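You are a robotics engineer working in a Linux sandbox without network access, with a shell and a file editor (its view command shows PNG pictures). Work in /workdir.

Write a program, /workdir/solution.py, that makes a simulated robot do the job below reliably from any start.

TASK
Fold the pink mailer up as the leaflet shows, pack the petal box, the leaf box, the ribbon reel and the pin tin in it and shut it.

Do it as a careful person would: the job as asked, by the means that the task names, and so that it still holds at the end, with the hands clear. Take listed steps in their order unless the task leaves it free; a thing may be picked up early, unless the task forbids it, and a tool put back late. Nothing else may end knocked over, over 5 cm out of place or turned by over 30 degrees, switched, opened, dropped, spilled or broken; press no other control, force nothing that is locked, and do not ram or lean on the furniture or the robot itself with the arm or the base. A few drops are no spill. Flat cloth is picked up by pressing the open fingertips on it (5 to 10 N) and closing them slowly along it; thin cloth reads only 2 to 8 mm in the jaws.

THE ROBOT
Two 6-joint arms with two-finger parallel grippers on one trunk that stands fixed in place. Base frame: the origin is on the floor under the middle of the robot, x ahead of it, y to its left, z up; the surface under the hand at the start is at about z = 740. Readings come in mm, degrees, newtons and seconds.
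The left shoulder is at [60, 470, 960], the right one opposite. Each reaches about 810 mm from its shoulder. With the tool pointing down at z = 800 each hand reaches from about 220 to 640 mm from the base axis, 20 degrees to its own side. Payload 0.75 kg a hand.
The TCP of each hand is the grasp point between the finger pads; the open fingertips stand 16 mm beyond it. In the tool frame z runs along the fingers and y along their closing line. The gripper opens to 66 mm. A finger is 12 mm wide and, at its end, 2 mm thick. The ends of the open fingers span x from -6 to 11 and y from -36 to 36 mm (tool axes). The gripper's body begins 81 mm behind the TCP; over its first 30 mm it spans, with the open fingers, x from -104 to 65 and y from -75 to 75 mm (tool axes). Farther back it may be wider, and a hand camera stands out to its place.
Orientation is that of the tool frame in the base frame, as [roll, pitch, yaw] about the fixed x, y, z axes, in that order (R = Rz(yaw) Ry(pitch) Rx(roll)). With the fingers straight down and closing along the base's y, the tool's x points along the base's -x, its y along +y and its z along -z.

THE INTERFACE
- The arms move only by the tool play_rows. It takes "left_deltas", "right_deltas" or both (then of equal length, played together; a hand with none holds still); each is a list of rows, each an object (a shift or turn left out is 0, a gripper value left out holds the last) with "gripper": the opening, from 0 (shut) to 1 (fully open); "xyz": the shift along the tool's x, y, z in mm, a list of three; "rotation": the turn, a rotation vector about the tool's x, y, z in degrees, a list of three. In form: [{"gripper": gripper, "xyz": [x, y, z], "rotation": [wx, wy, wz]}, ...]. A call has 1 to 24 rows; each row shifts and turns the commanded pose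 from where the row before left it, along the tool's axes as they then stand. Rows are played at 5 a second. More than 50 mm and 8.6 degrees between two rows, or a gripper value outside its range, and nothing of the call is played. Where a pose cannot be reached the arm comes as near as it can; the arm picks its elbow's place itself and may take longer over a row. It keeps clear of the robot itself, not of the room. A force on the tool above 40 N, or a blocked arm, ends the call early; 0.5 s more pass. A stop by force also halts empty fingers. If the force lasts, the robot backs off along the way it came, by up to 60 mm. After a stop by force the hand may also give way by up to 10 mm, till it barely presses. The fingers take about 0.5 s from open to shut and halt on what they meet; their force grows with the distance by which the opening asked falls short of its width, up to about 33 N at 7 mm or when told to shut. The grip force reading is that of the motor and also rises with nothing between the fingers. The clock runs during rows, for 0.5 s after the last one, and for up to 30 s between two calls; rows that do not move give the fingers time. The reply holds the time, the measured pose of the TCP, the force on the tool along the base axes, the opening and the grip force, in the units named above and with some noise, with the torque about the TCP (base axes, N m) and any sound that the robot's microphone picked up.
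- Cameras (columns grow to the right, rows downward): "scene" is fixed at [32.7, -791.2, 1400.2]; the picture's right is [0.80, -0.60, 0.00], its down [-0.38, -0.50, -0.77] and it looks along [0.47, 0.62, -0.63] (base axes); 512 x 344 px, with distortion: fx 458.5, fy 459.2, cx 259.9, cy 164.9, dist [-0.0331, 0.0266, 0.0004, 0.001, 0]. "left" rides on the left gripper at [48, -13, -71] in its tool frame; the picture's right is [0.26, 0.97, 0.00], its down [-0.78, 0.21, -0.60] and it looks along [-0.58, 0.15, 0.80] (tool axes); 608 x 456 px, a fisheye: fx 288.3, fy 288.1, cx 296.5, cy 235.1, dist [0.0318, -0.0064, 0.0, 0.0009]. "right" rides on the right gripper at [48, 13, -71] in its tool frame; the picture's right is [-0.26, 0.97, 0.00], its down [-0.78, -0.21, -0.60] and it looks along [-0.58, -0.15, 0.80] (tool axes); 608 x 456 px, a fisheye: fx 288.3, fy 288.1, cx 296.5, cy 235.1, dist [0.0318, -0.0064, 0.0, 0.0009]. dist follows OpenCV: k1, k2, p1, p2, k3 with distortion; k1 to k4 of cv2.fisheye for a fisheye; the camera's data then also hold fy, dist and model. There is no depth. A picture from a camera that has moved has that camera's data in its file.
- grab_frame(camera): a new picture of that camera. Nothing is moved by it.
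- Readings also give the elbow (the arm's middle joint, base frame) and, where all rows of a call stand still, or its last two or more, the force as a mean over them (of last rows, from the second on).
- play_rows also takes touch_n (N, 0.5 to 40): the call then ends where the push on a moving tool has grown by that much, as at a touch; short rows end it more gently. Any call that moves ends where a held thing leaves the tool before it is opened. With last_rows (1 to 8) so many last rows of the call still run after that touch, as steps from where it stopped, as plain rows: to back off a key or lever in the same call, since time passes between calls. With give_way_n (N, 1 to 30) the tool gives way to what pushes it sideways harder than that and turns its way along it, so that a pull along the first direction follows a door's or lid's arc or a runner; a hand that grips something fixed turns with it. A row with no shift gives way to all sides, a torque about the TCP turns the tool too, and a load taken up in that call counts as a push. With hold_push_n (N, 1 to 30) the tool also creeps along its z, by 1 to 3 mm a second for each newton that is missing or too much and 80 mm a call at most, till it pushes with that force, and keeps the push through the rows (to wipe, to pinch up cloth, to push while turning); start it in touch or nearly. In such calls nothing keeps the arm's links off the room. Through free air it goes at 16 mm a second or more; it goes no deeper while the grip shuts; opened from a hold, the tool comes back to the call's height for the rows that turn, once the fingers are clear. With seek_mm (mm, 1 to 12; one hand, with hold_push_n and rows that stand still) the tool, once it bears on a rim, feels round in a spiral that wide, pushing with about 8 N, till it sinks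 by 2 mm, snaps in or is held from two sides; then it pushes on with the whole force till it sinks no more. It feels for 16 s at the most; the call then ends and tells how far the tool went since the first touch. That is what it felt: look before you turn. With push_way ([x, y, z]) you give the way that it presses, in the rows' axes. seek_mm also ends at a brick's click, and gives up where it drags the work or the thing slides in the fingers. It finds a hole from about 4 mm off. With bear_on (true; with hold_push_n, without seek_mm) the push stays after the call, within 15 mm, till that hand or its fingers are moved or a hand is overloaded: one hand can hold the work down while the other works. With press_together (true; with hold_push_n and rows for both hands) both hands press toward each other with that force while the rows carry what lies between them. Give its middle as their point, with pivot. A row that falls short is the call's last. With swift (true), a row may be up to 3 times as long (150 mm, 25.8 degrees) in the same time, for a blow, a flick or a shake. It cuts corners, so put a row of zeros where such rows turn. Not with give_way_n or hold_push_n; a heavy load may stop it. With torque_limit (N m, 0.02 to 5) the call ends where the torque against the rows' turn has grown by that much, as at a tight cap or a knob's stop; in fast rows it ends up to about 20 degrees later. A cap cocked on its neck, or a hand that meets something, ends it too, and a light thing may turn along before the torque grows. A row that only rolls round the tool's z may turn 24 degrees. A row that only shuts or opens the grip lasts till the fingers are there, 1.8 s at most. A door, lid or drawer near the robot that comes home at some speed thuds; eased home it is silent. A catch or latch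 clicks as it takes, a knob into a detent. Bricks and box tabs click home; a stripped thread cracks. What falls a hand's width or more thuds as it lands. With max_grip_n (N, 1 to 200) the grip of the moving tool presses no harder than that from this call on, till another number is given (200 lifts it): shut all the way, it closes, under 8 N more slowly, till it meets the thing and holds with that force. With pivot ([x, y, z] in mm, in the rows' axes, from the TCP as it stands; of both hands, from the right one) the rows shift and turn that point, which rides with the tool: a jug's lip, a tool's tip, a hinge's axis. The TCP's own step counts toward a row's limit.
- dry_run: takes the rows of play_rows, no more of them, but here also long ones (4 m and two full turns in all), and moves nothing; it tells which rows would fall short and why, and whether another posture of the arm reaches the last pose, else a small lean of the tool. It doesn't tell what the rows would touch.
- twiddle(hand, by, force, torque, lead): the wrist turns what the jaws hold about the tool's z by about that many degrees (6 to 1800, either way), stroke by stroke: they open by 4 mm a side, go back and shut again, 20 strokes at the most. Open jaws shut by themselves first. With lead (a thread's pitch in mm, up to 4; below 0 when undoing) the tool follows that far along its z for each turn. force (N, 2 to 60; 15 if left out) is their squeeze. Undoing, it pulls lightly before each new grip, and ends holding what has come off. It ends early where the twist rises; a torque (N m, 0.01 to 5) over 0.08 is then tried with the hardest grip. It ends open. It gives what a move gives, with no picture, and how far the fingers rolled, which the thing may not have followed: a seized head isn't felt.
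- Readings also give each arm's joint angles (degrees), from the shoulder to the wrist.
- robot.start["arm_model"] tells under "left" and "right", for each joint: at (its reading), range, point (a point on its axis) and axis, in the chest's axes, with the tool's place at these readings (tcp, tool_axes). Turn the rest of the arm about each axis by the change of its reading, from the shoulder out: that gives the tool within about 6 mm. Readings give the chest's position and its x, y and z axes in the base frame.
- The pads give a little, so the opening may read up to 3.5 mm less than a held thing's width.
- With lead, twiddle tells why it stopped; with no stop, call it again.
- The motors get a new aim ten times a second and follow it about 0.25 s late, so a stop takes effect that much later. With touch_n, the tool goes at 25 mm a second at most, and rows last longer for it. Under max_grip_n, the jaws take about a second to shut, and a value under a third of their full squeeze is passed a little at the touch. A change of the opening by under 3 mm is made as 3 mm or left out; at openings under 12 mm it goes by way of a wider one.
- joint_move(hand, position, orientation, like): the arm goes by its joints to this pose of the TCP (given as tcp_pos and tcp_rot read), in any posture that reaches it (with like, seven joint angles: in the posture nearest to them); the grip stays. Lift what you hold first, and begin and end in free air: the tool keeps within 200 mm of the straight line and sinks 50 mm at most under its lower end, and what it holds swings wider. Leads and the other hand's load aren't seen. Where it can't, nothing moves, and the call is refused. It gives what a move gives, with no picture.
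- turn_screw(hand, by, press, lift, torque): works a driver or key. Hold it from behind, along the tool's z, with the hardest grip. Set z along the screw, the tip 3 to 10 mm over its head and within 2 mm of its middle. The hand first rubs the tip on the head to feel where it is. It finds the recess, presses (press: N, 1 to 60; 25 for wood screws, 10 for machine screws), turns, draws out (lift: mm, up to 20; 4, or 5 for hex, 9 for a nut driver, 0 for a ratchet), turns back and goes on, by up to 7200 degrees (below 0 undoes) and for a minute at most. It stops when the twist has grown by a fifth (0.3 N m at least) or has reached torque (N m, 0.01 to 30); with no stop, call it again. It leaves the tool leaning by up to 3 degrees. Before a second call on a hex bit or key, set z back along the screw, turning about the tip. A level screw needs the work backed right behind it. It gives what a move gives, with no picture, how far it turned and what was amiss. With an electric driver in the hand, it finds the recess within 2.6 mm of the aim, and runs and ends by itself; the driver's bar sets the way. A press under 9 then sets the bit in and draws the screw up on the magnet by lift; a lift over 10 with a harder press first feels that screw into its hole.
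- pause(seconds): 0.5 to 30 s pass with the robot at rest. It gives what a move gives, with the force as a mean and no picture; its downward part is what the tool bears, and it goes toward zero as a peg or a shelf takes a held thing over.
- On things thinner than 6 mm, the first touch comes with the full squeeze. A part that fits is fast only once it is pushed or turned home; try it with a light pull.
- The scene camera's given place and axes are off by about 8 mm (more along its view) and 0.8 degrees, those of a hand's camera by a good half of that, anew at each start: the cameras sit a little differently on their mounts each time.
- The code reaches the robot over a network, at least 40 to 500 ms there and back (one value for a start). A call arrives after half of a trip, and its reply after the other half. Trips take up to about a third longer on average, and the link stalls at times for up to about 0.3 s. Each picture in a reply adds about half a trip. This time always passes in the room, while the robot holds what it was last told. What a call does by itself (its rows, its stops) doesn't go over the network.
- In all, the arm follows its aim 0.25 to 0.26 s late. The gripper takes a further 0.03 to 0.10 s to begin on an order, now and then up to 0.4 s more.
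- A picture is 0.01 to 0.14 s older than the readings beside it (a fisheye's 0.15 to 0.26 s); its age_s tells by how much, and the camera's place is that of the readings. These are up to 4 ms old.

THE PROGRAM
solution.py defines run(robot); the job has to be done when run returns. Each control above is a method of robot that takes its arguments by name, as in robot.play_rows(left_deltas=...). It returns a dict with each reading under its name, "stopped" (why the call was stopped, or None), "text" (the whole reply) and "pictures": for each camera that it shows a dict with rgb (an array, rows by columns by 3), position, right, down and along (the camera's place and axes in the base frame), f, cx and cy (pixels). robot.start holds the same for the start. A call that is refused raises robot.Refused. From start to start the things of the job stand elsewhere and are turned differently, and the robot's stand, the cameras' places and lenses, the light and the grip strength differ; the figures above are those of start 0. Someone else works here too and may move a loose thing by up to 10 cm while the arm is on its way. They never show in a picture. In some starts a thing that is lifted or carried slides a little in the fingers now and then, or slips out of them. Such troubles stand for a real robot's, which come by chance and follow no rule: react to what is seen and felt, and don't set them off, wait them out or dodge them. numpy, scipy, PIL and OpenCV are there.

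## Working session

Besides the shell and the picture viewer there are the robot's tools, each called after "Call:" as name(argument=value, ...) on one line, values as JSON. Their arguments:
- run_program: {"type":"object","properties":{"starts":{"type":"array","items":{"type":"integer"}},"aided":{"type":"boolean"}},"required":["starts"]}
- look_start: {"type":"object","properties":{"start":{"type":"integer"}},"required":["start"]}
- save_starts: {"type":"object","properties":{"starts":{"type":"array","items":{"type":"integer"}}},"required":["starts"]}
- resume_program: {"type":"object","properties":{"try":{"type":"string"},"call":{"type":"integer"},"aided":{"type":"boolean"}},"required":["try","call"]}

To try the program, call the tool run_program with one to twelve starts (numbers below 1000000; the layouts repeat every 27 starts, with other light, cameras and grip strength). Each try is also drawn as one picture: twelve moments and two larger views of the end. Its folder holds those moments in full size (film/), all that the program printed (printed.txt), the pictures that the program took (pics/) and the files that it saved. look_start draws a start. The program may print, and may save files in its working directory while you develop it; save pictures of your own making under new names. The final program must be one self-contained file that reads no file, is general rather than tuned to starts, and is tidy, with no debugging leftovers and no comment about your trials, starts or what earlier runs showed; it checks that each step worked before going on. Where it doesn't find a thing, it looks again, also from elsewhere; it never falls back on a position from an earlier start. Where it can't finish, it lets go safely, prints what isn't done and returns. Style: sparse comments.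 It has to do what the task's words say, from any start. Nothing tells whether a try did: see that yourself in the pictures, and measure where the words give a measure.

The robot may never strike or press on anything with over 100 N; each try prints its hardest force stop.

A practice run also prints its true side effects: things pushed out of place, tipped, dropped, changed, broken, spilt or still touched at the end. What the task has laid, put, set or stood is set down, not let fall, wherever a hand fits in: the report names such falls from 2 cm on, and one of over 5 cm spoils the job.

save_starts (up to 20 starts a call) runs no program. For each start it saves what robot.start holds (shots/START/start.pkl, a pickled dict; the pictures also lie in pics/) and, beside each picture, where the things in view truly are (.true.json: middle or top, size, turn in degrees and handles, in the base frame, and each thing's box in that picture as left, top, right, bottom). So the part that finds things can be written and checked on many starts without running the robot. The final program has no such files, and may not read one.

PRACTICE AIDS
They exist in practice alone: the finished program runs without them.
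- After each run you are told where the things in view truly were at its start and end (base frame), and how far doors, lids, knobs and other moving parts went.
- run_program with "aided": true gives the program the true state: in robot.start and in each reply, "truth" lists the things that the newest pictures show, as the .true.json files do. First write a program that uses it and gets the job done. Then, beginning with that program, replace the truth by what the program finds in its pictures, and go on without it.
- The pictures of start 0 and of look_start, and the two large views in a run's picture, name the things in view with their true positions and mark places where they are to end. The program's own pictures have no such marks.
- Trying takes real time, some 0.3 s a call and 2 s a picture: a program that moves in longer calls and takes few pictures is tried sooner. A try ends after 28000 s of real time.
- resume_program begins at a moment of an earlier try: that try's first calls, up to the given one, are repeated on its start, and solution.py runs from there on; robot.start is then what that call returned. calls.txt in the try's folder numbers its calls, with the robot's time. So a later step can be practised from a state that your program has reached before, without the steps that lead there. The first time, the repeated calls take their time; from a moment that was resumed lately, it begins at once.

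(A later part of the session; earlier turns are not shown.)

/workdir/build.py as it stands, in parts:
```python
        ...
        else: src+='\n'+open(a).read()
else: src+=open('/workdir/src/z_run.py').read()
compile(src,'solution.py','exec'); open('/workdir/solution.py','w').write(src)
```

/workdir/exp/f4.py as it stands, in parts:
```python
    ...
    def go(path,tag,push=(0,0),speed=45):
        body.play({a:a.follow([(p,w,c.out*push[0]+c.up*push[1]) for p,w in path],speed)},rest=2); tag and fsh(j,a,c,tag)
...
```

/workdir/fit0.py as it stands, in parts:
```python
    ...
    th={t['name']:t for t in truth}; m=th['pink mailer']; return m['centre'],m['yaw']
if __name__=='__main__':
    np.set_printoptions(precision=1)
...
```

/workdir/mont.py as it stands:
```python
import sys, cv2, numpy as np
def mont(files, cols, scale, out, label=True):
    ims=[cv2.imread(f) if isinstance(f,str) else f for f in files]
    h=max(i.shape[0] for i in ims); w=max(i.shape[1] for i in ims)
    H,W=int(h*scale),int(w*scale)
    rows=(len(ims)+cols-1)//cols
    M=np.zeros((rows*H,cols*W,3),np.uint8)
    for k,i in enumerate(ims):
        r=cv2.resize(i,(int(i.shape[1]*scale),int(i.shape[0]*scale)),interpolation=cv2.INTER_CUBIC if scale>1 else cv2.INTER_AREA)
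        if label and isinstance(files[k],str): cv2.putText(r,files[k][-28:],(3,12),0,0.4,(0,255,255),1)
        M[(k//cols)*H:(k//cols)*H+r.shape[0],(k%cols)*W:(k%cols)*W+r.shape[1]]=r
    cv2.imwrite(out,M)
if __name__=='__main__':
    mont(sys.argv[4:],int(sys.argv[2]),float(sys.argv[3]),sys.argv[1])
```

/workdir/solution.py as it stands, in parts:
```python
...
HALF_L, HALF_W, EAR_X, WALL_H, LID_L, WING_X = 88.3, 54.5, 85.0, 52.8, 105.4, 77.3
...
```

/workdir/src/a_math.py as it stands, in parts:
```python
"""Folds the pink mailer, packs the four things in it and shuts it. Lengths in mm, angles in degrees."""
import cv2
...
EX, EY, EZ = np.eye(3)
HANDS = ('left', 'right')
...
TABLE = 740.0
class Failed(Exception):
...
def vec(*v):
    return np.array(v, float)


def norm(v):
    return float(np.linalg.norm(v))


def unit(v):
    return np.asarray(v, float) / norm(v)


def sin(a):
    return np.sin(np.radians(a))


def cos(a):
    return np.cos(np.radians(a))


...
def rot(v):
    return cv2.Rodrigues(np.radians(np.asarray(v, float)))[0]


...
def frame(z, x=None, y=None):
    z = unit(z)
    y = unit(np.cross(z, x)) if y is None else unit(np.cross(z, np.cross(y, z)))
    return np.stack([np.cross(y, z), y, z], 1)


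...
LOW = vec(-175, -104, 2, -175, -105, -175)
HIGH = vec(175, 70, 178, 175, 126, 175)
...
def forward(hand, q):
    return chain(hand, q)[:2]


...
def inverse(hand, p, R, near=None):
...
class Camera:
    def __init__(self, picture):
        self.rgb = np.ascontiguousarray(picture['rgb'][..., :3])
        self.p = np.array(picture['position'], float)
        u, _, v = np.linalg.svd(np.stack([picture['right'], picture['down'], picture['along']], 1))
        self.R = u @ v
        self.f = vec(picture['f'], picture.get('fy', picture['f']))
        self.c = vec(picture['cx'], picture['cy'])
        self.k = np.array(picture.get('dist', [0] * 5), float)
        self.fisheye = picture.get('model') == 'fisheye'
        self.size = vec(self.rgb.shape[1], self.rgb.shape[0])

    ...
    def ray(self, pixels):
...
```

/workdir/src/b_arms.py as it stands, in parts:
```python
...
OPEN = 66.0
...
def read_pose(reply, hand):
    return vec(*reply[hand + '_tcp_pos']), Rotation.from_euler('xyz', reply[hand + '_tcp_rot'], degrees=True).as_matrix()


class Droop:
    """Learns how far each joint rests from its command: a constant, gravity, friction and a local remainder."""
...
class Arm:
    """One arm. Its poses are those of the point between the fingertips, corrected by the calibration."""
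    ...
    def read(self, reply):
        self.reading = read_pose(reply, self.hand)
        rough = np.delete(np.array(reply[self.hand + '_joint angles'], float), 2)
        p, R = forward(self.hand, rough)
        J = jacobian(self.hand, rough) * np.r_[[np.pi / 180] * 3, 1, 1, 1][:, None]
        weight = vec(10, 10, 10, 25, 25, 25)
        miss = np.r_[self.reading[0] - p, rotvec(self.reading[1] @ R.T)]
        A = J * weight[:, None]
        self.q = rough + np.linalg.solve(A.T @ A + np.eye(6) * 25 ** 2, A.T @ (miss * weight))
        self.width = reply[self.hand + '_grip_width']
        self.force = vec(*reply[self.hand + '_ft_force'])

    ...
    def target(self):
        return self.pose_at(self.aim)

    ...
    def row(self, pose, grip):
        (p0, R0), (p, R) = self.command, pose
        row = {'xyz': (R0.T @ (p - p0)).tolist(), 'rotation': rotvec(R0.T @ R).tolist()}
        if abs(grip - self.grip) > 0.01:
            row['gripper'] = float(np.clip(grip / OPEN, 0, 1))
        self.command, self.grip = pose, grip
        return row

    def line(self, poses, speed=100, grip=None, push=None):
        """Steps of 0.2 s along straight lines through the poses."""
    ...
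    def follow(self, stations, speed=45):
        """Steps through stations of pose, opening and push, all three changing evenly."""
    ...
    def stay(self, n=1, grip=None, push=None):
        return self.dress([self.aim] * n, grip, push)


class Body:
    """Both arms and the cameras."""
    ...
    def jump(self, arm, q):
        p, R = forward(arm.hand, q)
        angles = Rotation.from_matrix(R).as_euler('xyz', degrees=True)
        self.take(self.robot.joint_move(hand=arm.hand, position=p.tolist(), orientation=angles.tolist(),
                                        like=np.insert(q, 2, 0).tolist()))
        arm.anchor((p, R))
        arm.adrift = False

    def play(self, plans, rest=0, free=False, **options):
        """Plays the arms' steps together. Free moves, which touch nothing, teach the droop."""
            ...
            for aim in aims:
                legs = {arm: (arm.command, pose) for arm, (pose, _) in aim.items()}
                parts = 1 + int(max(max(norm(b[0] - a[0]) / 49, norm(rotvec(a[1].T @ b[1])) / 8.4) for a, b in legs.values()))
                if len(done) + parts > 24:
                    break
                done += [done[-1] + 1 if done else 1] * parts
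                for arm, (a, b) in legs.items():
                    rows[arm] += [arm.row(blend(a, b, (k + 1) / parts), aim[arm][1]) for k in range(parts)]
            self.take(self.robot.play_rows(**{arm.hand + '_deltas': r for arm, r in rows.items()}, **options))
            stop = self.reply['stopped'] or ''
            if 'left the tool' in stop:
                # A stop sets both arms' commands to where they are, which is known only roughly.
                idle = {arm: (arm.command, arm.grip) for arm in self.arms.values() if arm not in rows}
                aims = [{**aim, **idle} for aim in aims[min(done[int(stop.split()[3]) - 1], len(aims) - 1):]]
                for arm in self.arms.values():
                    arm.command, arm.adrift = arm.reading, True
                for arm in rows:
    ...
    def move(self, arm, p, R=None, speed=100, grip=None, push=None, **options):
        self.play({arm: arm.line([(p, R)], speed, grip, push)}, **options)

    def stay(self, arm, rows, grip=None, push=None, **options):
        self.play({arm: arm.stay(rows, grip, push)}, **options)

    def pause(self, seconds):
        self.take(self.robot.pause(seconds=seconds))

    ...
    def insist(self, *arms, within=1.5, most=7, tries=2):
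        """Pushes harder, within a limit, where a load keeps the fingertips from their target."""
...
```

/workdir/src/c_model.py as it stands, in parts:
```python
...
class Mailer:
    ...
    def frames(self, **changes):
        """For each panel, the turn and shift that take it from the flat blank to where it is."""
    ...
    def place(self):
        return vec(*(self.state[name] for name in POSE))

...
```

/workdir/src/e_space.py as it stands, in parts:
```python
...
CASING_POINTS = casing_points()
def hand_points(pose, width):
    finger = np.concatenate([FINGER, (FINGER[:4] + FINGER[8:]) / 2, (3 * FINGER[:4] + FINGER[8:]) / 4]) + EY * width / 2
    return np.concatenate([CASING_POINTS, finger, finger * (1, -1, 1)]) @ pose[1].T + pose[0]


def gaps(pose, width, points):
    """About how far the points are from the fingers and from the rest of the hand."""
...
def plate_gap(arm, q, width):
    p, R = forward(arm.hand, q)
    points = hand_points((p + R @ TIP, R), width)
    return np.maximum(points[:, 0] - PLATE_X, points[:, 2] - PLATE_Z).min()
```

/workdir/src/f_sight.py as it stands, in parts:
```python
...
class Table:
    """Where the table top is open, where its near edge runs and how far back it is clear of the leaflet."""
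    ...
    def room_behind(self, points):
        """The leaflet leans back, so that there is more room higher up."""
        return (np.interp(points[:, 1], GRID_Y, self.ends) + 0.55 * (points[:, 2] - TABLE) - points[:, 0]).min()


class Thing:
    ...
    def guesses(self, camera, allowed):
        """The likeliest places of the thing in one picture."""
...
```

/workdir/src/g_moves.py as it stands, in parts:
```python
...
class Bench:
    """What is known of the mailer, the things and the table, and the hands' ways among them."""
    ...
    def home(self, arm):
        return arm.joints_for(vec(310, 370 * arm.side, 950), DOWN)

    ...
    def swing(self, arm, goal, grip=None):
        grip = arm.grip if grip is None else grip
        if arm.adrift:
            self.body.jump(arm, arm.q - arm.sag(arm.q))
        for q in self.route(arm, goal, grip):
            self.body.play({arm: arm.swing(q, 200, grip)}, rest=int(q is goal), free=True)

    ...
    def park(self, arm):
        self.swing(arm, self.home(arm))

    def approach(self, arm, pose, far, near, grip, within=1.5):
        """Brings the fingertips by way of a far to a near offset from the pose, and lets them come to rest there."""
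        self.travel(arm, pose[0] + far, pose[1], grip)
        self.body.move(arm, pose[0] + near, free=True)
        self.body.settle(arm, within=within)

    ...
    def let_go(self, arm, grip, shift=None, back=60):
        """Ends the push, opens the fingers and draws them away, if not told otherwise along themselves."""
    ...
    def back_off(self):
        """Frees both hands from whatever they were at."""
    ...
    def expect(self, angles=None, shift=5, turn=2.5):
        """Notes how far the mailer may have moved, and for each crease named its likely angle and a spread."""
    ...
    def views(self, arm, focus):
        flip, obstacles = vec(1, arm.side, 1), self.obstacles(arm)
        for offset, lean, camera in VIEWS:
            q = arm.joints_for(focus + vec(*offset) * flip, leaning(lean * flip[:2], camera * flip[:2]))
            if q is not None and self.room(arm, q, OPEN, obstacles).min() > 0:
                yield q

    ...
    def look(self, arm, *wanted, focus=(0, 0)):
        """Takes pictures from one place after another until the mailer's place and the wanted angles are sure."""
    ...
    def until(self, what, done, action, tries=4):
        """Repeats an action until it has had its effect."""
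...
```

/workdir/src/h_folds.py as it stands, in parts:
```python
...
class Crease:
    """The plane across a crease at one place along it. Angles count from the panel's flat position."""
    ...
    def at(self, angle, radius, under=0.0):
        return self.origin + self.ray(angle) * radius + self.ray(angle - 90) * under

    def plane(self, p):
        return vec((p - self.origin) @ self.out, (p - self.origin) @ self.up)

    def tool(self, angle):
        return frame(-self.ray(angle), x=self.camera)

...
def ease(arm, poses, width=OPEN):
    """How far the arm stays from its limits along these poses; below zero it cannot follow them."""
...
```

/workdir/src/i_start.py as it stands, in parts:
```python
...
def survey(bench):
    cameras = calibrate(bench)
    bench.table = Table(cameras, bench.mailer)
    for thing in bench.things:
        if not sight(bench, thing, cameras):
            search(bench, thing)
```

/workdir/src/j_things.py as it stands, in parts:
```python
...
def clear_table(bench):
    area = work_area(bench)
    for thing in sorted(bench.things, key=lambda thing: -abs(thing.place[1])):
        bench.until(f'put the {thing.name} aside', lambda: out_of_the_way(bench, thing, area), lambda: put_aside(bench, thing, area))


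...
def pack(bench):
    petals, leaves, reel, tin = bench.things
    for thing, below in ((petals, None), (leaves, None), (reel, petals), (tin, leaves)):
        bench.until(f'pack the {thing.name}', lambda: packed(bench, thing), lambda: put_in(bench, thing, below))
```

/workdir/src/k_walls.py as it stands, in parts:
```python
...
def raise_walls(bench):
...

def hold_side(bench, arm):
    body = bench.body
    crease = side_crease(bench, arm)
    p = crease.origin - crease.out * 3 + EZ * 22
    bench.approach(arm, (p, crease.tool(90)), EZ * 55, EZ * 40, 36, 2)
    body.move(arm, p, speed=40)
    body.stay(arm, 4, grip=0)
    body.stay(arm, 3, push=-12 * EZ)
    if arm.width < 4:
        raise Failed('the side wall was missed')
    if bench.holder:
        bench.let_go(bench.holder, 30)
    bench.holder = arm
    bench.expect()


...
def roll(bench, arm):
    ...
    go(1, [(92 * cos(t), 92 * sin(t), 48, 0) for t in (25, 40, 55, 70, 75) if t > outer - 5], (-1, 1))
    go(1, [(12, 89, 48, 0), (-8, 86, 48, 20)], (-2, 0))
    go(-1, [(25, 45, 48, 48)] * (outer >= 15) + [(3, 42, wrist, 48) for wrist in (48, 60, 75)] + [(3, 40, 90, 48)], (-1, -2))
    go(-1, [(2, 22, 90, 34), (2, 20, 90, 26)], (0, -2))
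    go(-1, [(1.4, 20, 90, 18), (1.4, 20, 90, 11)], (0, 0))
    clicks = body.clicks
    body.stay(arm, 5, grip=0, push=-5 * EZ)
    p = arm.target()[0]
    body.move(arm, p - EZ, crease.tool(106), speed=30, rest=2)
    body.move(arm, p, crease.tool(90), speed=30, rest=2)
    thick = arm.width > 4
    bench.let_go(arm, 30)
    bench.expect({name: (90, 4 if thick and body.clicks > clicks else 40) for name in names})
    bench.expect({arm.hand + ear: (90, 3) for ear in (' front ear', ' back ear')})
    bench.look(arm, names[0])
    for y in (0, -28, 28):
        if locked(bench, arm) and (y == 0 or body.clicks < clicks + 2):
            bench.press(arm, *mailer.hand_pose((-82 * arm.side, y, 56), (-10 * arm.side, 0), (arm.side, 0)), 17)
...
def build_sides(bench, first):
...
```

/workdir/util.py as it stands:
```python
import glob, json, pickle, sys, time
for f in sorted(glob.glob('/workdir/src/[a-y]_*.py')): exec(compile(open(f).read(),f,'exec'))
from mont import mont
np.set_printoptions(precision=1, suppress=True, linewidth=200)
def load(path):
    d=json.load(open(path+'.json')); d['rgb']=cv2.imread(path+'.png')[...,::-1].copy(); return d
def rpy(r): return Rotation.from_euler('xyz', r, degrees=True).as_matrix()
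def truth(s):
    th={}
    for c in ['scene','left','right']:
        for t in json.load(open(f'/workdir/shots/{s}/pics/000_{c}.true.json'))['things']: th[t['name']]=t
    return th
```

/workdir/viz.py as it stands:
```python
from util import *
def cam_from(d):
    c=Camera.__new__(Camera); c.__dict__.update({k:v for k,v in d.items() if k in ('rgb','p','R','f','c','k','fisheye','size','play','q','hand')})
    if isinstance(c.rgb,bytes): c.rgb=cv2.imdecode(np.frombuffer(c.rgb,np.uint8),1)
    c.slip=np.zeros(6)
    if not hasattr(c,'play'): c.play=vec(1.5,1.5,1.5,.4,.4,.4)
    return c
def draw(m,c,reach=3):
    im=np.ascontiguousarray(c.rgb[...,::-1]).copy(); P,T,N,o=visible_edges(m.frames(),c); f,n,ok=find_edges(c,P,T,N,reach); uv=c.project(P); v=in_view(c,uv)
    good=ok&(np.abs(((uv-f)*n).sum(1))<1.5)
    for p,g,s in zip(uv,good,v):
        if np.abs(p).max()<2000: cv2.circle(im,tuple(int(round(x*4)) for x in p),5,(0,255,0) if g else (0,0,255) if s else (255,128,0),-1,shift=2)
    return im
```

```bash
cd /workdir; cat > src/l_lid.py <<'E'


# ---------------------------------------------------------------- the lid

LID_HINGE, FLAP_HINGE = HALF_W + WALL_H, HALF_W + WALL_H + LID_L


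def astride(mailer, arm, a, b):
    """The pose with one fingertip at a and the other at b, the wrist leaning to the arm's side."""
    y, side = unit(a - b), -arm.side * mailer.R[:, 0]
    up = np.cross(side, y)
    z = -(up * np.sign(up[2]) * cos(25) + side * sin(25))
    x = np.cross(y, z)
    return (a + b) / 2, frame(z, x=x * np.sign(x @ side))


def swing_lid(bench, arm, angle, push=None):
    crease, (p, R), start = Crease(bench.mailer, 'lid', 0), arm.target(), bench.mailer.state['lid']
    turns = [rot(crease.axis * t) for t in np.linspace(0, angle - start, 7)[1:]]
    bench.body.play({arm: arm.line([(crease.origin + turn @ (p - crease.origin), turn @ R) for turn in turns], 30, push=push)}, rest=2)
    bench.expect({'lid': (angle, 4), 'back': (None, 1.5), 'flap': (None, 3)})


def take_lid(bench, arm):
    """Pinches the lid from the side, over its flat wing, and stands it upright."""
    body, s = bench.body, -arm.side
    R, p = bench.mailer.frames()['lid']
    p, R = R @ vec(52 * s, LID_HINGE + 38, 0) + p, frame(-R @ vec(s * cos(25), sin(25), 0), x=-R[:, 1])
    bench.park(bench.other(arm))
    bench.approach(arm, (p, R), -R[:, 2] * 90, -R[:, 2] * 80, 50)
    body.move(arm, p, speed=50)
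    body.stay(arm, 4, grip=0)
    if arm.width < 0.8:
        raise Failed('the lid was missed')
    swing_lid(bench, arm, 8, -6 * EZ)
    bench.holder = arm


def open_fork(bench, arm):
    """Lets go of the lid and its folded wing, leaving the finger behind the lid where it is."""
    p, R = arm.target()
    inward = bench.mailer.frames()['lid'][0][:, 2]
    bench.body.stay(arm, 2, push=NO_PUSH)
    bench.body.play({arm: arm.follow([((p + inward * 26, R), OPEN, NO_PUSH)], 30)})
    bench.let_go(arm, OPEN, back=55)
    bench.expect({arm.hand + ' wing': (102, 12)})


def pinch_wing(bench, arm):
    """Folds a wing flat on the lid with one finger while the other stays behind the lid, and keeps hold of both."""
    body, mailer, name = bench.body, bench.mailer, arm.hand + ' wing'
    crease, start = Crease(mailer, name, LID_HINGE + 62), mailer.state[name] - 30
    upward = mailer.frames()['lid'][0][:, 1]
    R = frame(-crease.out * cos(18) - upward * sin(18), x=upward)

    def station(t):
        p = crease.at(t, 32, 2.5)
        width = max(0, (p - crease.origin) @ crease.up + 4)
        return (p - crease.up * width / 2, R), width, crease.ray(t + 90) * np.interp(t, (0, 90, 130, 165), (1, 3.5, 3, 0))

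    pose, width, _ = station(start)
    bench.approach(arm, pose, -R[:, 2] * 45, -R[:, 2] * 20, width, 2)
    body.play({arm: arm.follow([station(t) for t in np.linspace(start, 165, 17)], 40)}, rest=2)
    body.stay(arm, 4, grip=0)
    bench.expect({name: (172, 0.5)})
    if not 3.8 < arm.width < 10:
        open_fork(bench, arm)
        bench.expect({name: (50, 40)})
        bench.look(arm, name, 'lid', focus=(0, 40))
        return False
    body.stay(arm, 3, push=-6 * EZ)
    return True


def take_over_lid(bench, arm):
    """Has this hand hold the lid by its folded wing, and the other hand let go."""
    other, state = bench.other(arm), bench.mailer.state
    if not bench.holder and state[other.hand + ' wing'] < 35:
        take_lid(bench, other)
        bench.look(arm, 'lid', focus=(0, 40))
    if bench.holder is not arm and pinch_wing(bench, arm):
        if bench.holder:
            bench.let_go(other, 40, back=90)
        bench.holder = arm
        bench.expect({'lid': (None, 3), other.hand + ' wing': (None, 3)})
        bench.look(other, 'lid', focus=(0, 40))


def fold_far_wing(bench, arm):
    take_over_lid(bench, bench.other(arm))
    if bench.holder is bench.other(arm) and pinch_wing(bench, arm):
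        bench.body.pause(3)
        open_fork(bench, arm)
        swing_lid(bench, bench.holder, 25)
        bench.look(arm, 'lid', arm.hand + ' wing', focus=(0, 20))


def fold_flap(bench, arm):
    take_over_lid(bench, bench.other(arm))
    if bench.holder is not bench.other(arm):
        return
    if bench.mailer.state['lid'] < 18:
        swing_lid(bench, bench.holder, 25)
        bench.look(arm, 'lid', focus=(0, 20))
    body, crease, start = bench.body, Crease(bench.mailer, 'flap', 0), bench.mailer.state['flap'] - 30
    R = astride(bench.mailer, arm, crease.at(107, 34, 1.4), crease.at(180, 34, -1.4))[1]
    inward = R[:, 1] * np.sign(R[:, 1] @ crease.up)

    def station(t, force):
        width = np.interp(t, (60, 107), (56, 50))
        return (crease.at(t, 34, 1.4) - inward * width / 2, R), width, crease.ray(t + 90) * force

    bench.approach(arm, station(start, 0)[0], -R[:, 2] * 45, -R[:, 2] * 20, 56)
    body.play({arm: arm.follow([station(t, np.interp(t, (0, 90), (1, 5))) for t in np.linspace(start, 118, 9)], 40)}, rest=2)
    body.play({arm: arm.follow([station(t, 0) for t in (90, 70, 50, 35)], 40)})
    body.move(arm, arm.target()[0] - R[:, 2] * 45)
    bench.expect({'flap': (61, 25), 'lid': (None, 4)})
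    bench.look(arm, 'flap', focus=(0, 20))


def backstop(mailer, arm, gap=0):
    """The shut fingertips behind the back wall, the hand low at the side, clear of the lid."""
    s = -arm.side
    R = frame(-mailer.R @ vec(s * sin(52) * cos(24), sin(24), cos(52) * cos(24)), y=mailer.R[:, 1])
    return mailer.at(27 * s, HALF_W + 4.5 + gap, 36), R if R[2, 0] < 0 else R * (-1, -1, 1)


def straddle(mailer, arm, lid, flap):
    """The pose and opening with one fingertip on the flap and the other on the lid, when these stand at such angles."""
    crease = Crease(mailer, 'lid', 12 * arm.side)
    R, p = mailer.frames(lid=lid, flap=flap)['flap']
    front = R @ vec(12 * arm.side, FLAP_HINGE + 34, -1.6) + p
    way, normal = crease.ray(np.clip(lid + flap / 2 - 90, 0, 26) - 90), crease.ray(lid - 90)
    width = np.clip((crease.at(lid, 0, 1.6) - front) @ normal / (way @ normal), 44 if lid < 35 else 20, OPEN)
    return astride(mailer, arm, front, front + way * width), float(width)


def closing_path(mailer):
    lid, flap = mailer.state['lid'], mailer.state['flap']
    path = ((20, 72), (32, 90), (42, 108), (50, 114), (57, 114), (63, 114), (67, 113), (70, 110))
    return [(lid, flap)] + [(max(a, min(lid, 55)), b) for a, b in path if b > flap]


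def closing_ease(mailer, arm, other):
    return min(ease(other, [backstop(mailer, other, gap) for gap in (15, 0)], 0),
               ease(arm, [straddle(mailer, arm, *angles)[0] for angles in closing_path(mailer)]) + 8)


def tuck(bench):
    """Steers the flap behind the front wall with two fingertips while the other hand backs the mailer."""
    body, mailer = bench.body, bench.mailer
    if bench.holder:
        other = bench.holder
        bench.park(bench.other(other))
        open_fork(bench, other)
        bench.expect({'lid': (8, 8), 'flap': (None, 4)}, 12, 6)
        bench.look(other, 'lid', focus=(0, 20))
    arm = max(bench.arms, key=lambda arm: closing_ease(mailer, arm, bench.other(arm)))
    other = bench.other(arm)
    bench.park(arm)
    p, R = backstop(mailer, other)
    bench.approach(other, (p, R), mailer.R[:, 1] * 14 - R[:, 2] * 30, mailer.R[:, 1] * 12, 0)
    body.move(other, p, speed=25)
    bench.expect({'lid': (None, 3), 'flap': (None, 3)})
    bench.look(arm, 'lid', 'flap', focus=(0, 10))
    body.move(other, *backstop(mailer, other), speed=25)
    path, crease = closing_path(mailer), Crease(mailer, 'lid', 12 * arm.side)
    pose, width = straddle(mailer, arm, *path[0])
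    bench.approach(arm, pose, EZ * 40, EZ * 12, width)
    for angles in path:
        body.play({arm: arm.follow([(*straddle(mailer, arm, *angles), arm.push)], 30)}, rest=1)
        body.insist(arm, other)
    p, R = arm.target()
    radius = norm(crease.plane(p + R[:, 1] * np.sign(R[:, 1] @ mailer.R[:, 1]) * arm.grip / 2))
    for lid, tilt in ((75, 22), (80, 15), (86, 5), (92, 0)):
        rear = crease.at(lid, radius, 1.8)
        pose = astride(mailer, arm, rear + crease.ray(tilt + 90) * 60, rear)
        body.play({arm: arm.follow([(pose, 60, -4 * EZ)], 25), other: other.stay(2, push=NO_PUSH)}, rest=1)
    body.stay(arm, 4, push=-12 * EZ)
    body.pause(10)
    bench.let_go(arm, 60, EZ * 50)
    bench.expect({'lid': (88, 20), 'flap': (88, 12)}, 10, 5)
    bench.let_go(other, 0, mailer.R[:, 1] * 10 - other.target()[1][:, 2] * 40)
    bench.park(other)
    bench.look(arm, 'lid')


def shut_lid(bench):
    state, left, right = bench.mailer.state, bench.left, bench.right
    bench.until('fold the right wing', lambda: state['right wing'] > 92, lambda: take_over_lid(bench, right))
    bench.until('fold the left wing', lambda: state['left wing'] > 92, lambda: fold_far_wing(bench, left))
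    bench.until('fold the flap', lambda: state['flap'] > 45, lambda: fold_flap(bench, left))
    bench.until('shut the lid', lambda: state['lid'] > 86, lambda: tuck(bench))
E
cat > src/z_run.py <<'E'


def run(robot):
    bench = Bench(robot)
    try:
        survey(bench)
        clear_table(bench)
        build_sides(bench, bench.other(raise_walls(bench)))
        pack(bench)
        shut_lid(bench)
    except (Failed, robot.Refused) as failure:
        print(f'Not done: {failure}.')
    if bench.table:
        bench.back_off()
        for arm in bench.arms:
            bench.park(arm)
E
python3 - <<'E'
from util import *
print('ok')
E
```

```text
ok
```

```bash
cd /workdir; cat > fake.py <<'E'
from util import *
exec(open('/workdir/src/z_run.py').read())
import inspect, traceback
class Refused(Exception): pass
class Fake:
    Refused=Refused
    def __init__(s,start):
        s.start=pickle.load(open(f'/workdir/shots/{start}/start.pkl','rb')); s.t=0; s.n=0; s.pics=0; s.worst={}
        s.cmd={h:read_pose(s.start,h) for h in HANDS}; s.q={h:np.delete(np.array(s.start[h+'_joint angles']),2) for h in HANDS}; s.w={h:66.0 for h in HANDS}; s.bench=None
    def reply(s,**k):
        r={'stopped':None,'time_s':s.t,**k}; s.n+=1
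        for h in HANDS:
            p,R=s.cmd[h]; r[h+'_tcp_pos']=p; r[h+'_tcp_rot']=Rotation.from_matrix(R).as_euler('xyz',degrees=True); r[h+'_joint angles']=np.insert(s.q[h],2,0); r[h+'_grip_width']=s.w[h]; r[h+'_ft_force']=[0,0,0]
        return r
    def names(s):
        f=sys._getframe(2); out=[]
        while f: out.append(f.f_code.co_name); f=f.f_back
        return out
    def note(s,k,v,names):
        if v<s.worst.get(k,(1e9,))[0]: s.worst[k]=(round(float(v)),'<'.join(n for n in names if n not in ('play','move','stay','until','<lambda>','<module>','play_rows','main','swing','travel','_run','worker','mapstar','run','_bootstrap','_launch','__init__','_Popen','start'))[:45])
    def play_rows(s,**k):
        names=s.names(); n=max(len(k.get(h+'_deltas',[])) for h in HANDS); assert 0<n<=24; s.t+=0.2*n+0.8; extra={}
        for i in range(n):
            for h in HANDS:
                if h+'_deltas' not in k: continue
                r=k[h+'_deltas'][i]; p,R=s.cmd[h]; assert norm(r['xyz'])<=50 and norm(r['rotation'])<=8.6
                s.cmd[h]=p+R@r['xyz'],R@rot(r['rotation']); q=inverse(h,*s.cmd[h],s.q[h])
                if q is None: s.note('unreach',-1,names)
                else: s.note('jump',-np.abs(q-s.q[h]).max(),names); s.q[h]=q; s.note('limit',min((q-LOW).min(),(HIGH-q).min()),names)
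                if 'gripper' in r:
                    w=r['gripper']*66; arm=s.bench.arms[HANDS.index(h)]
                    if 'pick' in names and w<1: w=s.thing.width
                    elif w<1 and 'press' not in names and 'approach' not in names: w=8.3 if 'hold_side' in names or 'roll' in names else 6 if 'pinch_wing' in names else 2
                    elif 'pry' in names and 30<w<48: w=w+11
                    s.w[h]=w
        if s.bench.table:
            for a in s.bench.arms:
                if a.hand+'_deltas' in k:
                    P=a.target(); o=s.bench.other(a); pts=hand_points(P,s.w[a.hand])
                    s.note('hands',min(gaps(P,s.w[a.hand],hand_points(o.target(),s.w[o.hand]))),names); s.note('casing z',pts[:len(CASING_POINTS),2].min()-TABLE,names)
                    s.note('plate',plate_gap(a,a.aim,s.w[a.hand]),names); s.note('leaflet',s.bench.table.room_behind(pts),names)
        return s.reply()
    def joint_move(s,hand,position,orientation,like):
        s.cmd[hand]=vec(*position),rpy(orientation); s.q[hand]=np.delete(np.array(like),2); s.t+=3; return s.reply()
    def pause(s,seconds): s.t+=seconds; return s.reply()
def look(self,arm,*wanted,focus=(0,0)):
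    v=list(self.views(arm,self.mailer.at(*focus))); r=self.body.robot; r.note('views',len(v),r.names()); r.pics+=1
    if not v: raise Failed('no view')
    self.swing(arm,v[0],OPEN)
Bench.look=look
def sight(bench,thing,cameras,reach=0): bench.body.robot.thing=thing; bench.body.robot.pics+=1; return True
Body.picture=lambda s,n:None
Droop.learn=lambda *a:None
Arm.sag=lambda s,q:np.zeros(6)
Body.settle=lambda *a,**k:None
Body.insist=lambda *a,**k:None
_cf=Arm.command_for
def cf(s,q,push):
    _cf(s,q,push); return forward(s.hand,q)
Arm.command_for=cf
def main(start):
    t0=time.time(); r=Fake(start); bench=r.bench=Bench(r); T=truth(start); m=T['pink mailer']; bench.mailer=Mailer(*m['centre'][:2],m['yaw'])
    tb=bench.table=Table.__new__(Table); tb.edge=float(np.clip(m['centre'][0]-118,130,250)); tb.ends=np.where(np.abs(GRID_Y)<190,tb.edge+400,tb.edge+500)
    tb.open=((GRID[...,0]>tb.edge)&(GRID[...,0]<tb.ends[None])&(GRID[...,1]>-520)&(GRID[...,1]<560)).astype(np.uint8)
    for t in bench.things: t.place=vec(*T[t.name]['centre'][:2],T[t.name]['yaw'])
    for a in bench.arms: bench.body.jump(a,bench.home(a))
    before=[t.place.copy() for t in bench.things]; out=''
    try:
        clear_table(bench); out+=' aside '+' '.join('%s>%s'%(b[:2].astype(int),t.place[:2].astype(int)) for b,t in zip(before,bench.things) if norm(b-t.place)>1)
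        build_sides(bench,bench.other(raise_walls(bench))); pack(bench); shut_lid(bench)
    except Exception as e: out+=' FAIL '+repr(e)+' '+' '.join(f.name for f in traceback.extract_tb(e.__traceback__))
    return f'{start} t={r.t:.0f} calls={r.n} pics={r.pics} cpu={time.time()-t0:.0f}{out}\n     {r.worst}'
if __name__=='__main__':
    from multiprocessing import Pool
    with Pool(2) as p:
        for line in p.imap(main,[int(a) for a in sys.argv[1:]]): print(line,flush=True)
E
OMP_NUM_THREADS=1 python3 fake.py 17 20 2>&1 | cut -c1-700
```

```text
17 t=11 calls=4 pics=0 cpu=0 FAIL AttributeError("'NoneType' object has no attribute 'rgb'") main clear_table until <lambda> put_aside pick hover sight guesses evidence prepare
     {'jump': (-4, 'hover<pick<put_aside<clear_table<_repopulate_'), 'limit': (52, 'hover<pick<put_aside<clear_table<_repopulate_'), 'hands': (50, 'park<pick<put_aside<clear_table<_repopulate_p'), 'casing z': (189, 'hover<pick<put_aside<clear_table<_repopulate_'), 'plate': (35, 'hover<pick<put_aside<clear_table<_repopulate_'), 'leaflet': (353, 'hover<pick<put_aside<clear_table<_repopulate_')}
20 t=13 calls=4 pics=0 cpu=0 FAIL AttributeError("'NoneType' object has no attribute 'rgb'") main clear_table until <lambda> put_aside pick hover sight guesses evidence prepare
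     {'jump': (-6, 'hover<pick<put_aside<clear_table<_repopulate_'), 'limit': (55, 'park<pick<put_aside<clear_table<_repopulate_p'), 'hands': (50, 'park<pick<put_aside<clear_table<_repopulate_p'), 'casing z': (189, 'hover<pick<put_aside<clear_table<_repopulate_'), 'plate': (69, 'hover<pick<put_aside<clear_table<_repopulate_'), 'leaflet': (428, 'hover<pick<put_aside<clear_table<_repopulate_')}
```

```bash
cd /workdir; sed -i 's/^Body.picture=lambda/import util; util.sight=sight\nBody.picture=lambda/' fake.py; sed -i "s/'_launch',/'_launch','_repopulate_pool','_repopulate_pool_static','Pool','Process',/" fake.py; OMP_NUM_THREADS=1 python3 fake.py 17 20 2>&1 | cut -c1-900
```

```text
17 t=1006 calls=409 pics=43 cpu=4 aside [ 284 -254]>[ 280 -320] [543 245]>[530 300] [ 466 -199]>[ 450 -320]
     {'jump': (-11, 'go<roll<build_sides'), 'limit': (9, 'approach<tuck<shut_lid'), 'hands': (-12, 'roll<build_sides'), 'casing z': (11, 'open_fork<tuck<shut_lid'), 'plate': (15, 'pick<put_in<pack'), 'leaflet': (37, 'drag<raise_walls'), 'views': (6, 'raise_back<raise_walls')}
20 t=983 calls=399 pics=41 cpu=4 aside [433 196]>[480 320] [ 341 -269]>[ 340 -330]
     {'jump': (-11, 'go<roll<build_sides'), 'limit': (9, 'approach<tuck<shut_lid'), 'hands': (-12, 'roll<build_sides'), 'casing z': (11, 'open_fork<tuck<shut_lid'), 'plate': (16, 'approach<pry<raise_front<raise_walls'), 'leaflet': (96, 'let_go<drag<raise_walls'), 'views': (6, 'raise_back<raise_walls')}
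```

```bash
cd /workdir; for r in 038 039; do echo "== $r"; grep -v -e checkpoint runs/${r}_start17/printed.txt | sed -e 's/lat \[[^]]*\]//' -e 's/  */ /g' | cut -c1-170 | tail -14; done; ls runs/041_start17/film
```

```text
== 038
[245] set l [-50.7 -59.5 21.1] e [-4.1 0.9 -0.9] Fz 18 w 2.0 | M379,7,742 -89 t0 F=89.7 Rfe=103.3 Rbe=90.2 Ro=17.9 Rt=9.2 Ri=8.2
[247] up in [-10.3 87.6] out [ 4.2 74.3] th 86.8 r 74 psi 47 ax 1 Fz 4 19.7 0.0 M379,6,742 -89 t0 F=89.6 Rfe=103.3 Rbe=97.1 Ro=90.9 Rt=12.2 Ri=9.7
[248] fork in [-33.4 76.5] out [ 2.1 43.9] th 87.2 r 44 psi 47 ax -0 Fz 5 48.2 1.8 M379,6,741 -89 t0 F=89.6 Rfe=104.2 Rbe=98.2 Ro=90.9 Rt=45.9 Ri=13.0
[249] 75 in [-43.9 53.6] out [ 2.1 41. ] th 87.0 r 41 psi 75 ax 1 Fz 3 47.7 0.2 M379,6,742 -90 t0 F=89.6 B=85.0 Rfe=104.2 Rbe=98.0 Ro=90.9 Rt=81.4 Ri=11.5
[250] 90 in [-45.3 40. ] out [ 2.4 39.9] th 86.6 r 40 psi 90 ax -0 Fz 4 47.7 0.0 M379,6,742 -90 t0 F=89.6 B=85.1 Rfe=103.4 Rbe=96.8 Ro=90.8 Rt=92.8 Ri=17.2
[251] down in [-30.8 20.1] out [ 3.5 19.9] th 80.0 r 20 psi 90 ax -2 Fz 3 34.3 0.5 M379,7,742 -89 t0 F=89.7 B=85.5 Rfe=93.9 Rbe=91.8 Ro=89.4 Rt=95.4 Ri=49.5
[252] 26 in [-22. 19.3] out [ 2.6 19.3] th 82.4 r 20 psi 90 ax -2 Fz -3 24.6 1.3 M379,6,742 -89 t0 F=89.7 B=85.9 Rfe=91.9 Rbe=89.8 Ro=90.3 Rt=98.3 Ri=57.5
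[253] 18 in [-16.5 19.4] out [ 3. 19.4] th 81.2 r 20 psi 90 ax -2 Fz -2 19.5 6.4 M379,6,741 -89 t0 F=89.7 B=85.9 Rfe=89.4 Rbe=89.3 Ro=88.7 Rt=87.9 Ri=76.1
 [254] {'stopped in row 3 (right hand)': 'the held thing left the tool; the commanded pose is now the measured one'}
[255] 11 in [-7.8 21.8] out [ 3.3 21.8] th 81.4 r 22 psi 90 ax -2 Fz -6 11.1 1.7 M380,6,743 -90 t1 F=90.1 B=85.9 Rfe=89.5 Rbe=89.5 Ro=89.7 Rt=70.6 Ri=106.9
[256] shut in [-6.7 24.4] out [ 1.7 24.3] th 86.0 r 24 psi 90 ax -4 Fz 0 8.4 21.8 M381,7,744 -89 t2 F=90.8 B=85.9 Rfe=89.5 Rbe=89.5 Ro=90.0 Rt=69.6 Ri=110.4
[257] light in [-6.7 24.7] out [ 1.7 24.7] th 86.0 r 25 psi 90 ax -4 Fz 1 8.4 21.0 M382,7,744 -89 t2 F=90.8 B=85.9 Rfe=89.5 Rbe=89.5 Ro=90.0 Rt=69.6 Ri=110.5
[258] 18 in [-5.9 21.8] out [ 2.5 21.7] th 83.4 r 22 psi 89 ax -2 Fz 2 8.4 21.6 M380,6,742 -91 t0 F=90.3 B=85.9 Rfe=89.5 Rbe=89.5 Ro=90.0 Rt=69.6 Ri=110.5
[260] open in [-14.3 29.3] out [ 8.2 29. ] th 74.2 r 30 psi 89 ax -3 Fz -4 22.5 0.9 M379,5,743 -91 t0 F=89.7 B=85.9 Rfe=89.4 Rbe=89.3 Ro=88.2 Rt=68.1 Ri=93.1
== 039
apart [np.float64(46.34763322346626), np.float64(24.954225568713397), np.float64(7.292359916517498), np.float64(13.758389419378204)]
[256] shut in [-7.8 24. ] out [ 0.6 24. ] th 88.5 r 24 psi 90 ax -4 Fz -0 8.4 21.5 M381,7,743 -90 t2 Ro=90.0 Rt=69.5 Ri=110.5
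[257] 95 in [-7.8 24.2] out [ 0.7 24.8] th 88.4 r 25 psi 94 ax -4 Fz 3 8.5 22.4 M381,7,744 -90 t1 Ro=90.5 Rt=73.5 Ri=106.7
 [258] {'heard': 'click, click'}
[258] 100 in [-8.5 24. ] out [ 1.1 25.5] th 87.6 r 26 psi 99 ax -5 Fz 4 9.7 25.4 M382,7,744 -89 t1 Ro=90.5 Rt=79.4 Ri=101.0
[259] 105 in [-9.8 27.7] out [ 0.8 30.2] th 88.5 r 30 psi 103 ax -8 Fz 5 10.9 29.8 M383,8,746 -89 t3 Lo=2.5 Ro=90.5 Rt=79.5 Ri=100.9
[260] 110 in [-10.6 27.3] out [ 2.2 31.4] th 86.1 r 32 psi 108 ax -10 Fz 7 13.4 33.7 M384,8,746 -88 t3 Lo=3.0 Ro=90.5 Rt=79.7 Ri=100.7
[261] 115 in [-11.6 26. ] out [ 4. 32.5] th 83.0 r 33 psi 113 ax -12 Fz 9 16.9 32.6 M385,10,746 -88 t3 Lo=3.1 Ro=90.5 Rt=79.7 Ri=100.7
[262] back in [-7.8 23.5] out [ 0.7 23.4] th 88.3 r 23 psi 90 ax -4 Fz -3 8.5 21.8 M380,7,744 -90 t1 Ro=89.6 Rt=79.7 Ri=100.7
[264] open in [-15.3 27. ] out [ 6.3 26.8] th 76.8 r 28 psi 89 ax -5 Fz -3 21.6 0.1 M380,6,744 -90 t1 Ro=89.5 Rt=79.7 Ri=99.4
[265] up in [-17. 100.3] out [ 4.6 99.8] th 87.3 r 100 psi 89 ax -4 Fz -4 21.6 0.1 M380,6,744 -90 t1 Ro=89.5 Rt=79.7 Ri=99.4
00_588s.png
01_619s.png
02_619s.png
03_652s.png
04_652s.png
05_685s.png
06_685s.png
07_721s.png
08_721s.png
09_750s.png
10_750s.png
11_751s.png
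```

```bash
cd /workdir; python3 - <<'E'
p='/workdir/src/k_walls.py'; s=open(p).read()
s=s.replace("""    body.move(arm, p - EZ, crease.tool(106), speed=30, rest=2)
""","""    for wrist in (100, 105, 109):
        if body.clicks < clicks + 2:
            body.move(arm, p - EZ, crease.tool(wrist), speed=30, rest=2)
""")
open(p,'w').write(s)
p='/workdir/src/l_lid.py'; s=open(p).read()
s=s.replace("cos(18) - upward * sin(18)","cos(22) - upward * sin(22)")
open(p,'w').write(s)
p='/workdir/fake.py'; s=open(p).read()
s=s.replace("        return s.reply()\n    def joint_move","        return s.reply(heard='click, click') if 'roll' in names and 'move' in names and 'let_go' not in names else s.reply()\n    def joint_move")
s=s.replace("\\n     {r.worst}'","\\n     '+' | '.join(f'{k} {v[0]} {v[1][:28]}' for k,v in r.worst.items() if v[0]<dict(jump=-14,limit=7,hands=0,plate=8,leaflet=25,views=3,unreach=0).get(k,14))")
open(p,'w').write(s)
E
OMP_NUM_THREADS=1 python3 fake.py $(seq 0 26) 2>&1 | cut -c1-420
```

```text
0 t=950 calls=377 pics=41 cpu=5 aside [590  69]>[420 370] [506 258]>[510 300]
     hands -2 roll<build_sides
1 t=942 calls=375 pics=41 cpu=5 aside [ 364 -193]>[ 350 -330] [ 568 -139]>[ 550 -260]
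     hands -2 roll<build_sides | leaflet 23 pick<put_aside<clear_table
2 t=935 calls=373 pics=41 cpu=4 aside [316 302]>[320 330] [506 164]>[470 320]
     hands -2 roll<build_sides | plate 4 approach<press<drag<raise_wa
3 t=943 calls=373 pics=41 cpu=4 aside [358 287]>[400 330] [ 467 -262]>[ 480 -300]
     hands -2 roll<build_sides | leaflet 6 take_lid<take_over_lid<shut_
4 t=950 calls=376 pics=41 cpu=4 aside [473 219]>[450 330] [ 340 -288]>[ 340 -330]
     hands -2 roll<build_sides
5 t=941 calls=374 pics=41 cpu=4 aside [391 242]>[370 330] [530 187]>[480 320]
     hands -2 roll<build_sides
6 t=179 calls=90 pics=14 cpu=1 FAIL Failed('could not put the pin tin aside') main clear_table until
     
7 t=908 calls=359 pics=39 cpu=4 aside [381 284]>[390 340]
     hands -2 roll<build_sides
8 t=980 calls=390 pics=43 cpu=4 aside [ 285 -286]>[ 280 -310] [276 339]>[300 380] [ 360 -179]>[ 380 -340]
     hands -2 roll<build_sides
9 t=943 calls=376 pics=41 cpu=4 aside [ 593 -108]>[ 560 -270] [ 274 -136]>[ 320 -330]
     hands -2 roll<build_sides | leaflet 22 pick<put_aside<clear_table
10 t=945 calls=376 pics=41 cpu=4 aside [360 234]>[330 340] [462 271]>[430 330]
     hands -2 roll<build_sides
11 t=969 calls=387 pics=43 cpu=4 aside [ 375 -253]>[ 380 -330] [383 248]>[400 330] [ 270 -223]>[ 270 -300]
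     hands -2 roll<build_sides | leaflet -7 take_lid<take_over_lid<shut_
12 t=942 calls=373 pics=41 cpu=4 aside [ 331 -184]>[ 420 -330] [381 308]>[380 340]
     hands -2 roll<build_sides | leaflet 8 take_lid<take_over_lid<shut_
13 t=952 calls=378 pics=41 cpu=4 aside [ 332 -266]>[ 340 -330] [ 564 -151]>[ 570 -280]
     hands -2 roll<build_sides
14 t=919 calls=363 pics=39 cpu=4 aside [ 398 -225]>[ 370 -330]
     hands -2 roll<build_sides
15 t=908 calls=362 pics=39 cpu=4 aside [293 276]>[290 320]
     hands -2 roll<build_sides
16 t=1012 calls=404 pics=45 cpu=4 aside [288 269]>[330 340] [ 409 -308]>[ 380 -330] [537 215]>[530 290] [ 531 -200]>[ 480 -320]
     hands -2 roll<build_sides
17 t=969 calls=386 pics=43 cpu=4 aside [ 284 -254]>[ 280 -320] [543 245]>[530 300] [ 466 -199]>[ 450 -320]
     hands -2 roll<build_sides
18 t=95 calls=51 pics=8 cpu=1 FAIL Failed('could not put the leaf box aside') main clear_table until
     
19 t=950 calls=376 pics=41 cpu=4 aside [522 129]>[510 300] [355 196]>[350 330]
     hands -2 roll<build_sides
20 t=945 calls=376 pics=41 cpu=4 aside [433 196]>[480 320] [ 341 -269]>[ 340 -330]
     hands -2 roll<build_sides
21 t=940 calls=372 pics=41 cpu=4 aside [ 532 -206]>[ 550 -270] [404 220]>[370 330]
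     hands -2 roll<build_sides
22 t=934 calls=374 pics=41 cpu=4 aside [430 217]>[340 340] [ 433 -229]>[ 390 -330]
     hands -2 roll<build_sides | leaflet 23 take_lid<take_over_lid<shut_
23 t=954 calls=378 pics=41 cpu=4 aside [317 144]>[330 330] [492 142]>[490 310]
     hands -2 roll<build_sides
24 t=941 calls=373 pics=41 cpu=4 aside [495 202]>[510 270] [ 438 -245]>[ 400 -330]
     hands -2 roll<build_sides | leaflet 22 take_lid<take_over_lid<shut_
25 t=980 calls=389 pics=43 cpu=4 aside [517 253]>[480 320] [485 168]>[380 330] [ 292 -270]>[ 440 -330]
     hands -2 roll<build_sides
26 t=968 calls=389 pics=43 cpu=4 aside [435 311]>[450 330] [ 441 -219]>[ 400 -330] [ 303 -183]>[ 300 -340]
     hands -2 roll<build_sides
```

```bash
cd /workdir; cat > t1.py <<'E'
from viz import *
cams,state=pickle.load(open('runs/051_start17/views.pkl','rb')); cams=[cam_from(d) for d in cams]
things=[Thing('petal box', 'red', 70, 48, 18), Thing('leaf box', 'yellow', 66, 36, 17),Thing('ribbon reel', 'blue', 50, 50, 18), Thing('pin tin', 'white', 43, 43, 17)]
m=Mailer(0,0,0); m.state.update(state)
t0=time.time(); tb=Table(cams,m); print(tb.edge,tb.ends[::8],time.time()-t0)
for th in things:
    for i,c in enumerate(cams):
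        t0=time.time(); r=[th.fit(c,g) for g in th.guesses(c,tb.open>0)]
        if r: print(th.name,i,[(p,round(s,2)) for p,s in r],'%.2f'%(time.time()-t0))
for s in (0,3,6,11,18,23):
    st=pickle.load(open(f'shots/{s}/start.pkl','rb')); cs=[Camera(p) for p in st['pictures'].values()]; T=truth(s); M=T['pink mailer']; m=Mailer(*M['centre'][:2],M['yaw'])
    tb=Table(cs,m); print(s,tb.edge,tb.ends[24:-24:8])
    for th in things:
        r=[th.fit(c,g) for c in cs for g in th.guesses(c,tb.open>0)]; print('   ',th.name,T[th.name]['centre'][:2],T[th.name]['yaw'],[(p,round(s,2)) for p,s in r])
E
python3 t1.py 2>&1 | sed 's/array//g' | cut -c1-220
```

```text
200.0 [735. 735. 735. 735. 795. 685. 685. 685. 675. 665. 665. 855. 855. 855. 855. 855. 855.] 0.07970857620239258
petal box 0 [(([374. , 344. ,  50.2]), 0.59)] 0.04
petal box 2 [(([365. , 333. ,   4.5]), 0.49)] 0.03
petal box 5 [(([362. , 360. , 100.5]), 0.33)] 0.02
leaf box 1 [(([ 177.3, -260. ,   96. ]), 0.8)] 0.04
leaf box 5 [(([ 324.5, -362. ,   69. ]), 0.83)] 0.02
ribbon reel 0 [(([550.5, 250. ,   0. ]), 0.69)] 0.01
ribbon reel 4 [(([549.8, 244.5,   0. ]), 0.79)] 0.01
ribbon reel 5 [(([537., 270.,   0.]), 0.86)] 0.01
pin tin 0 [(([ 778., -362.,    0.]), 0.52), (([ 720. , -231.5,    0. ]), -0.26)] 0.02
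pin tin 1 [(([ 173.8, -143. ,    0. ]), 0.73), (([ 177., -246.,    0.]), 0.88)] 0.02
pin tin 2 [(([252., 597.,   0.]), 0.46), (([196., 414.,   0.]), 0.5)] 0.03
pin tin 3 [(([ 711.2, -233. ,    0. ]), -0.1), (([625. , 642.5,   0. ]), -0.45)] 0.04
pin tin 4 [(([ 724., -243.,    0.]), 0.69), (([184.3, 325. ,   0. ]), 0.37)] 0.03
pin tin 5 [(([ 468.5, -359.3,    0. ]), 0.13), (([ 698. , -208.7,    0. ]), 0.39)] 0.02
0 250.0 [855. 735. 715. 705. 675. 675. 695. 855. 855. 855. 855.]
    petal box [590.0, 69.0] 128.0 [(([592.2,  66.2, 145.5]), 0.64), (([594.,  22., 144.]), 0.54), (([603.5,  64.5, 128.2]), 0.77)]
    leaf box [316.0, -396.0] -42.0 [(([ 316.7, -402.5,  138.3]), 0.99), (([ 310.2, -408.8,  136.2]), 0.0)]
    ribbon reel [506.0, 258.0] 35.0 [(([510., 259.,   0.]), 0.69), (([520.7, 256.8,   0. ]), 0.72)]
    pin tin [455.0, -381.0] -152.0 [(([ 463.7, -381.8,    0. ]), 0.52), (([508.5, 262.5,   0. ]), 0.61), (([ 450. , -393.8,    0. ]), 0.94), (([ 743., -324.,    0.]), -0.21), (([ 631. , -175.5,    0. ]), 0.58), (([468.5,
3 180.0 [575. 615. 565. 585. 585. 595. 625. 835. 835. 835. 835.]
    petal box [358.0, 287.0] -114.0 [(([380., 338.,  30.]), 0.31), (([360.5, 288. ,  58.5]), 0.69)]
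    leaf box [390.0, -350.0] -153.0 [(([ 376. , -336. ,   25.1]), 0.97), (([ 376.7, -330. ,   20.7]), 0.98), (([ 364. , -331. ,   26.2]), 0.93)]
    ribbon reel [308.0, 387.0] -100.0 [(([302.2, 403. ,   0. ]), 0.95), (([314.5, 390.8,   0. ]), 0.88)]
    pin tin [467.0, -262.0] -42.0 [(([ 456., -253.,    0.]), 0.51), (([ 582. , -244.3,    0. ]), -0.03), (([ 463. , -255.2,    0. ]), 0.77), (([ 588. , -264.5,    0. ]), -0.09), (([ 449. , -260.5,    0. ]), 0.15), (([634
6 230.0 [485. 505. 765. 705. 685. 685. 675. 675. 685. 855. 855.]
    petal box [492.0, 360.0] -52.0 [(([477. , 396. , 125.2]), 0.76), (([458. , 400.5, 126. ]), 0.73)]
    leaf box [373.0, -172.0] -88.0 [(([ 364.5, -153.3,   94.5]), 0.95), (([ 345.5, -155.5,   92.2]), 0.98)]
    ribbon reel [671.0, 315.0] 136.0 [(([662.2, 350. ,   0. ]), 0.82), (([656.3, 307.8,   0. ]), 0.88)]
    pin tin [545.0, -89.0] 61.0 [(([540. , -59.5,   0. ]), 0.37), (([689., 261.,   0.]), 0.32), (([518.2, -67. ,   0. ]), 0.52), (([ 672. , -117.5,    0. ]), 0.13), (([524.5, -99.5,   0. ]), 0.19), (([ 685., -149.,    0.
11 190.0 [415. 415. 855. 695. 585. 595. 595. 615. 645. 855. 855.]
    petal box [353.0, 422.0] 105.0 [(([359. , 422.7, 107.1]), 0.69), (([390. , 446.5,  91.5]), 0.74)]
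    leaf box [375.0, -253.0] 103.0 [(([ 384. , -263. ,  100.5]), 0.83), (([ 386.7, -262.7,  101.5]), 0.89), (([ 348. , -180.3,   13.5]), 0.66)]
    ribbon reel [383.0, 248.0] 76.0 [(([393. , 250.7,   0. ]), 0.84), (([393. , 245.2,   0. ]), 0.9), (([407., 267.,   0.]), 0.99)]
    pin tin [270.0, -223.0] -157.0 [(([ 590.5, -100.3,    0. ]), 0.32), (([450.,  78.,   0.]), 0.17), (([ 280. , -232.2,    0. ]), 0.61), (([788., 348.,   0.]), 0.4), (([580., -80.,   0.]), -0.04), (([ 612. , -112.3,    
18 190.0 [735. 755. 855. 845. 625. 615. 605. 535. 535. 805. 795.]
    petal box [520.0, 336.0] 49.0 [(([520. , 342. ,  49.5]), 0.69), (([511.5, 292. ,  57.8]), 0.69)]
    leaf box [422.0, -187.0] -173.0 [(([ 420. , -187.7,    8.2]), 0.92), (([ 422. , -203. ,    4.5]), 0.87)]
    ribbon reel [369.0, 436.0] -127.0 [(([370. , 439.2,   0. ]), 0.74), (([355.2, 385.5,   0. ]), 0.93)]
    pin tin [512.0, -81.0] 33.0 [(([507.7, -81.5,   0. ]), 0.62), (([532.,  65.,   0.]), -0.28), (([527.6, -96. ,   0. ]), 0.81), (([631.5, 291.5,   0. ]), 0.57), (([358. , 383.3,   0. ]), 0.49), (([ 508., -168.,    0.])
23 240.0 [855. 725. 695. 675. 685. 685. 705. 855. 855. 855. 515.]
    petal box [317.0, 144.0] -165.0 [(([320., 148.,  15.]), 0.76), (([325.7, 159. ,  95.2]), 0.46), (([303., 157.,  15.]), 0.84)]
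    leaf box [551.0, -435.0] -26.0 [(([ 550., -426.,  159.]), 0.88), (([ 573. , -430. ,  157.9]), 1.0), (([ 540.7, -412.7,  153.4]), 0.93)]
    ribbon reel [492.0, 142.0] -11.0 [(([490.7, 147. ,   0. ]), 0.96), (([494.5, 153. ,   0. ]), 0.9), (([478.5, 151.5,   0. ]), 0.88)]
    pin tin [402.0, -341.0] 92.0 [(([ 702., -295.,    0.]), 0.34), (([494. , 150.5,   0. ]), 0.37), (([ 416.3, -337. ,    0. ]), 0.89), (([741.,  88.,   0.]), 0.0), (([ 400., -339.,    0.]), 0.3), (([ 874., -376.,    0.]
```

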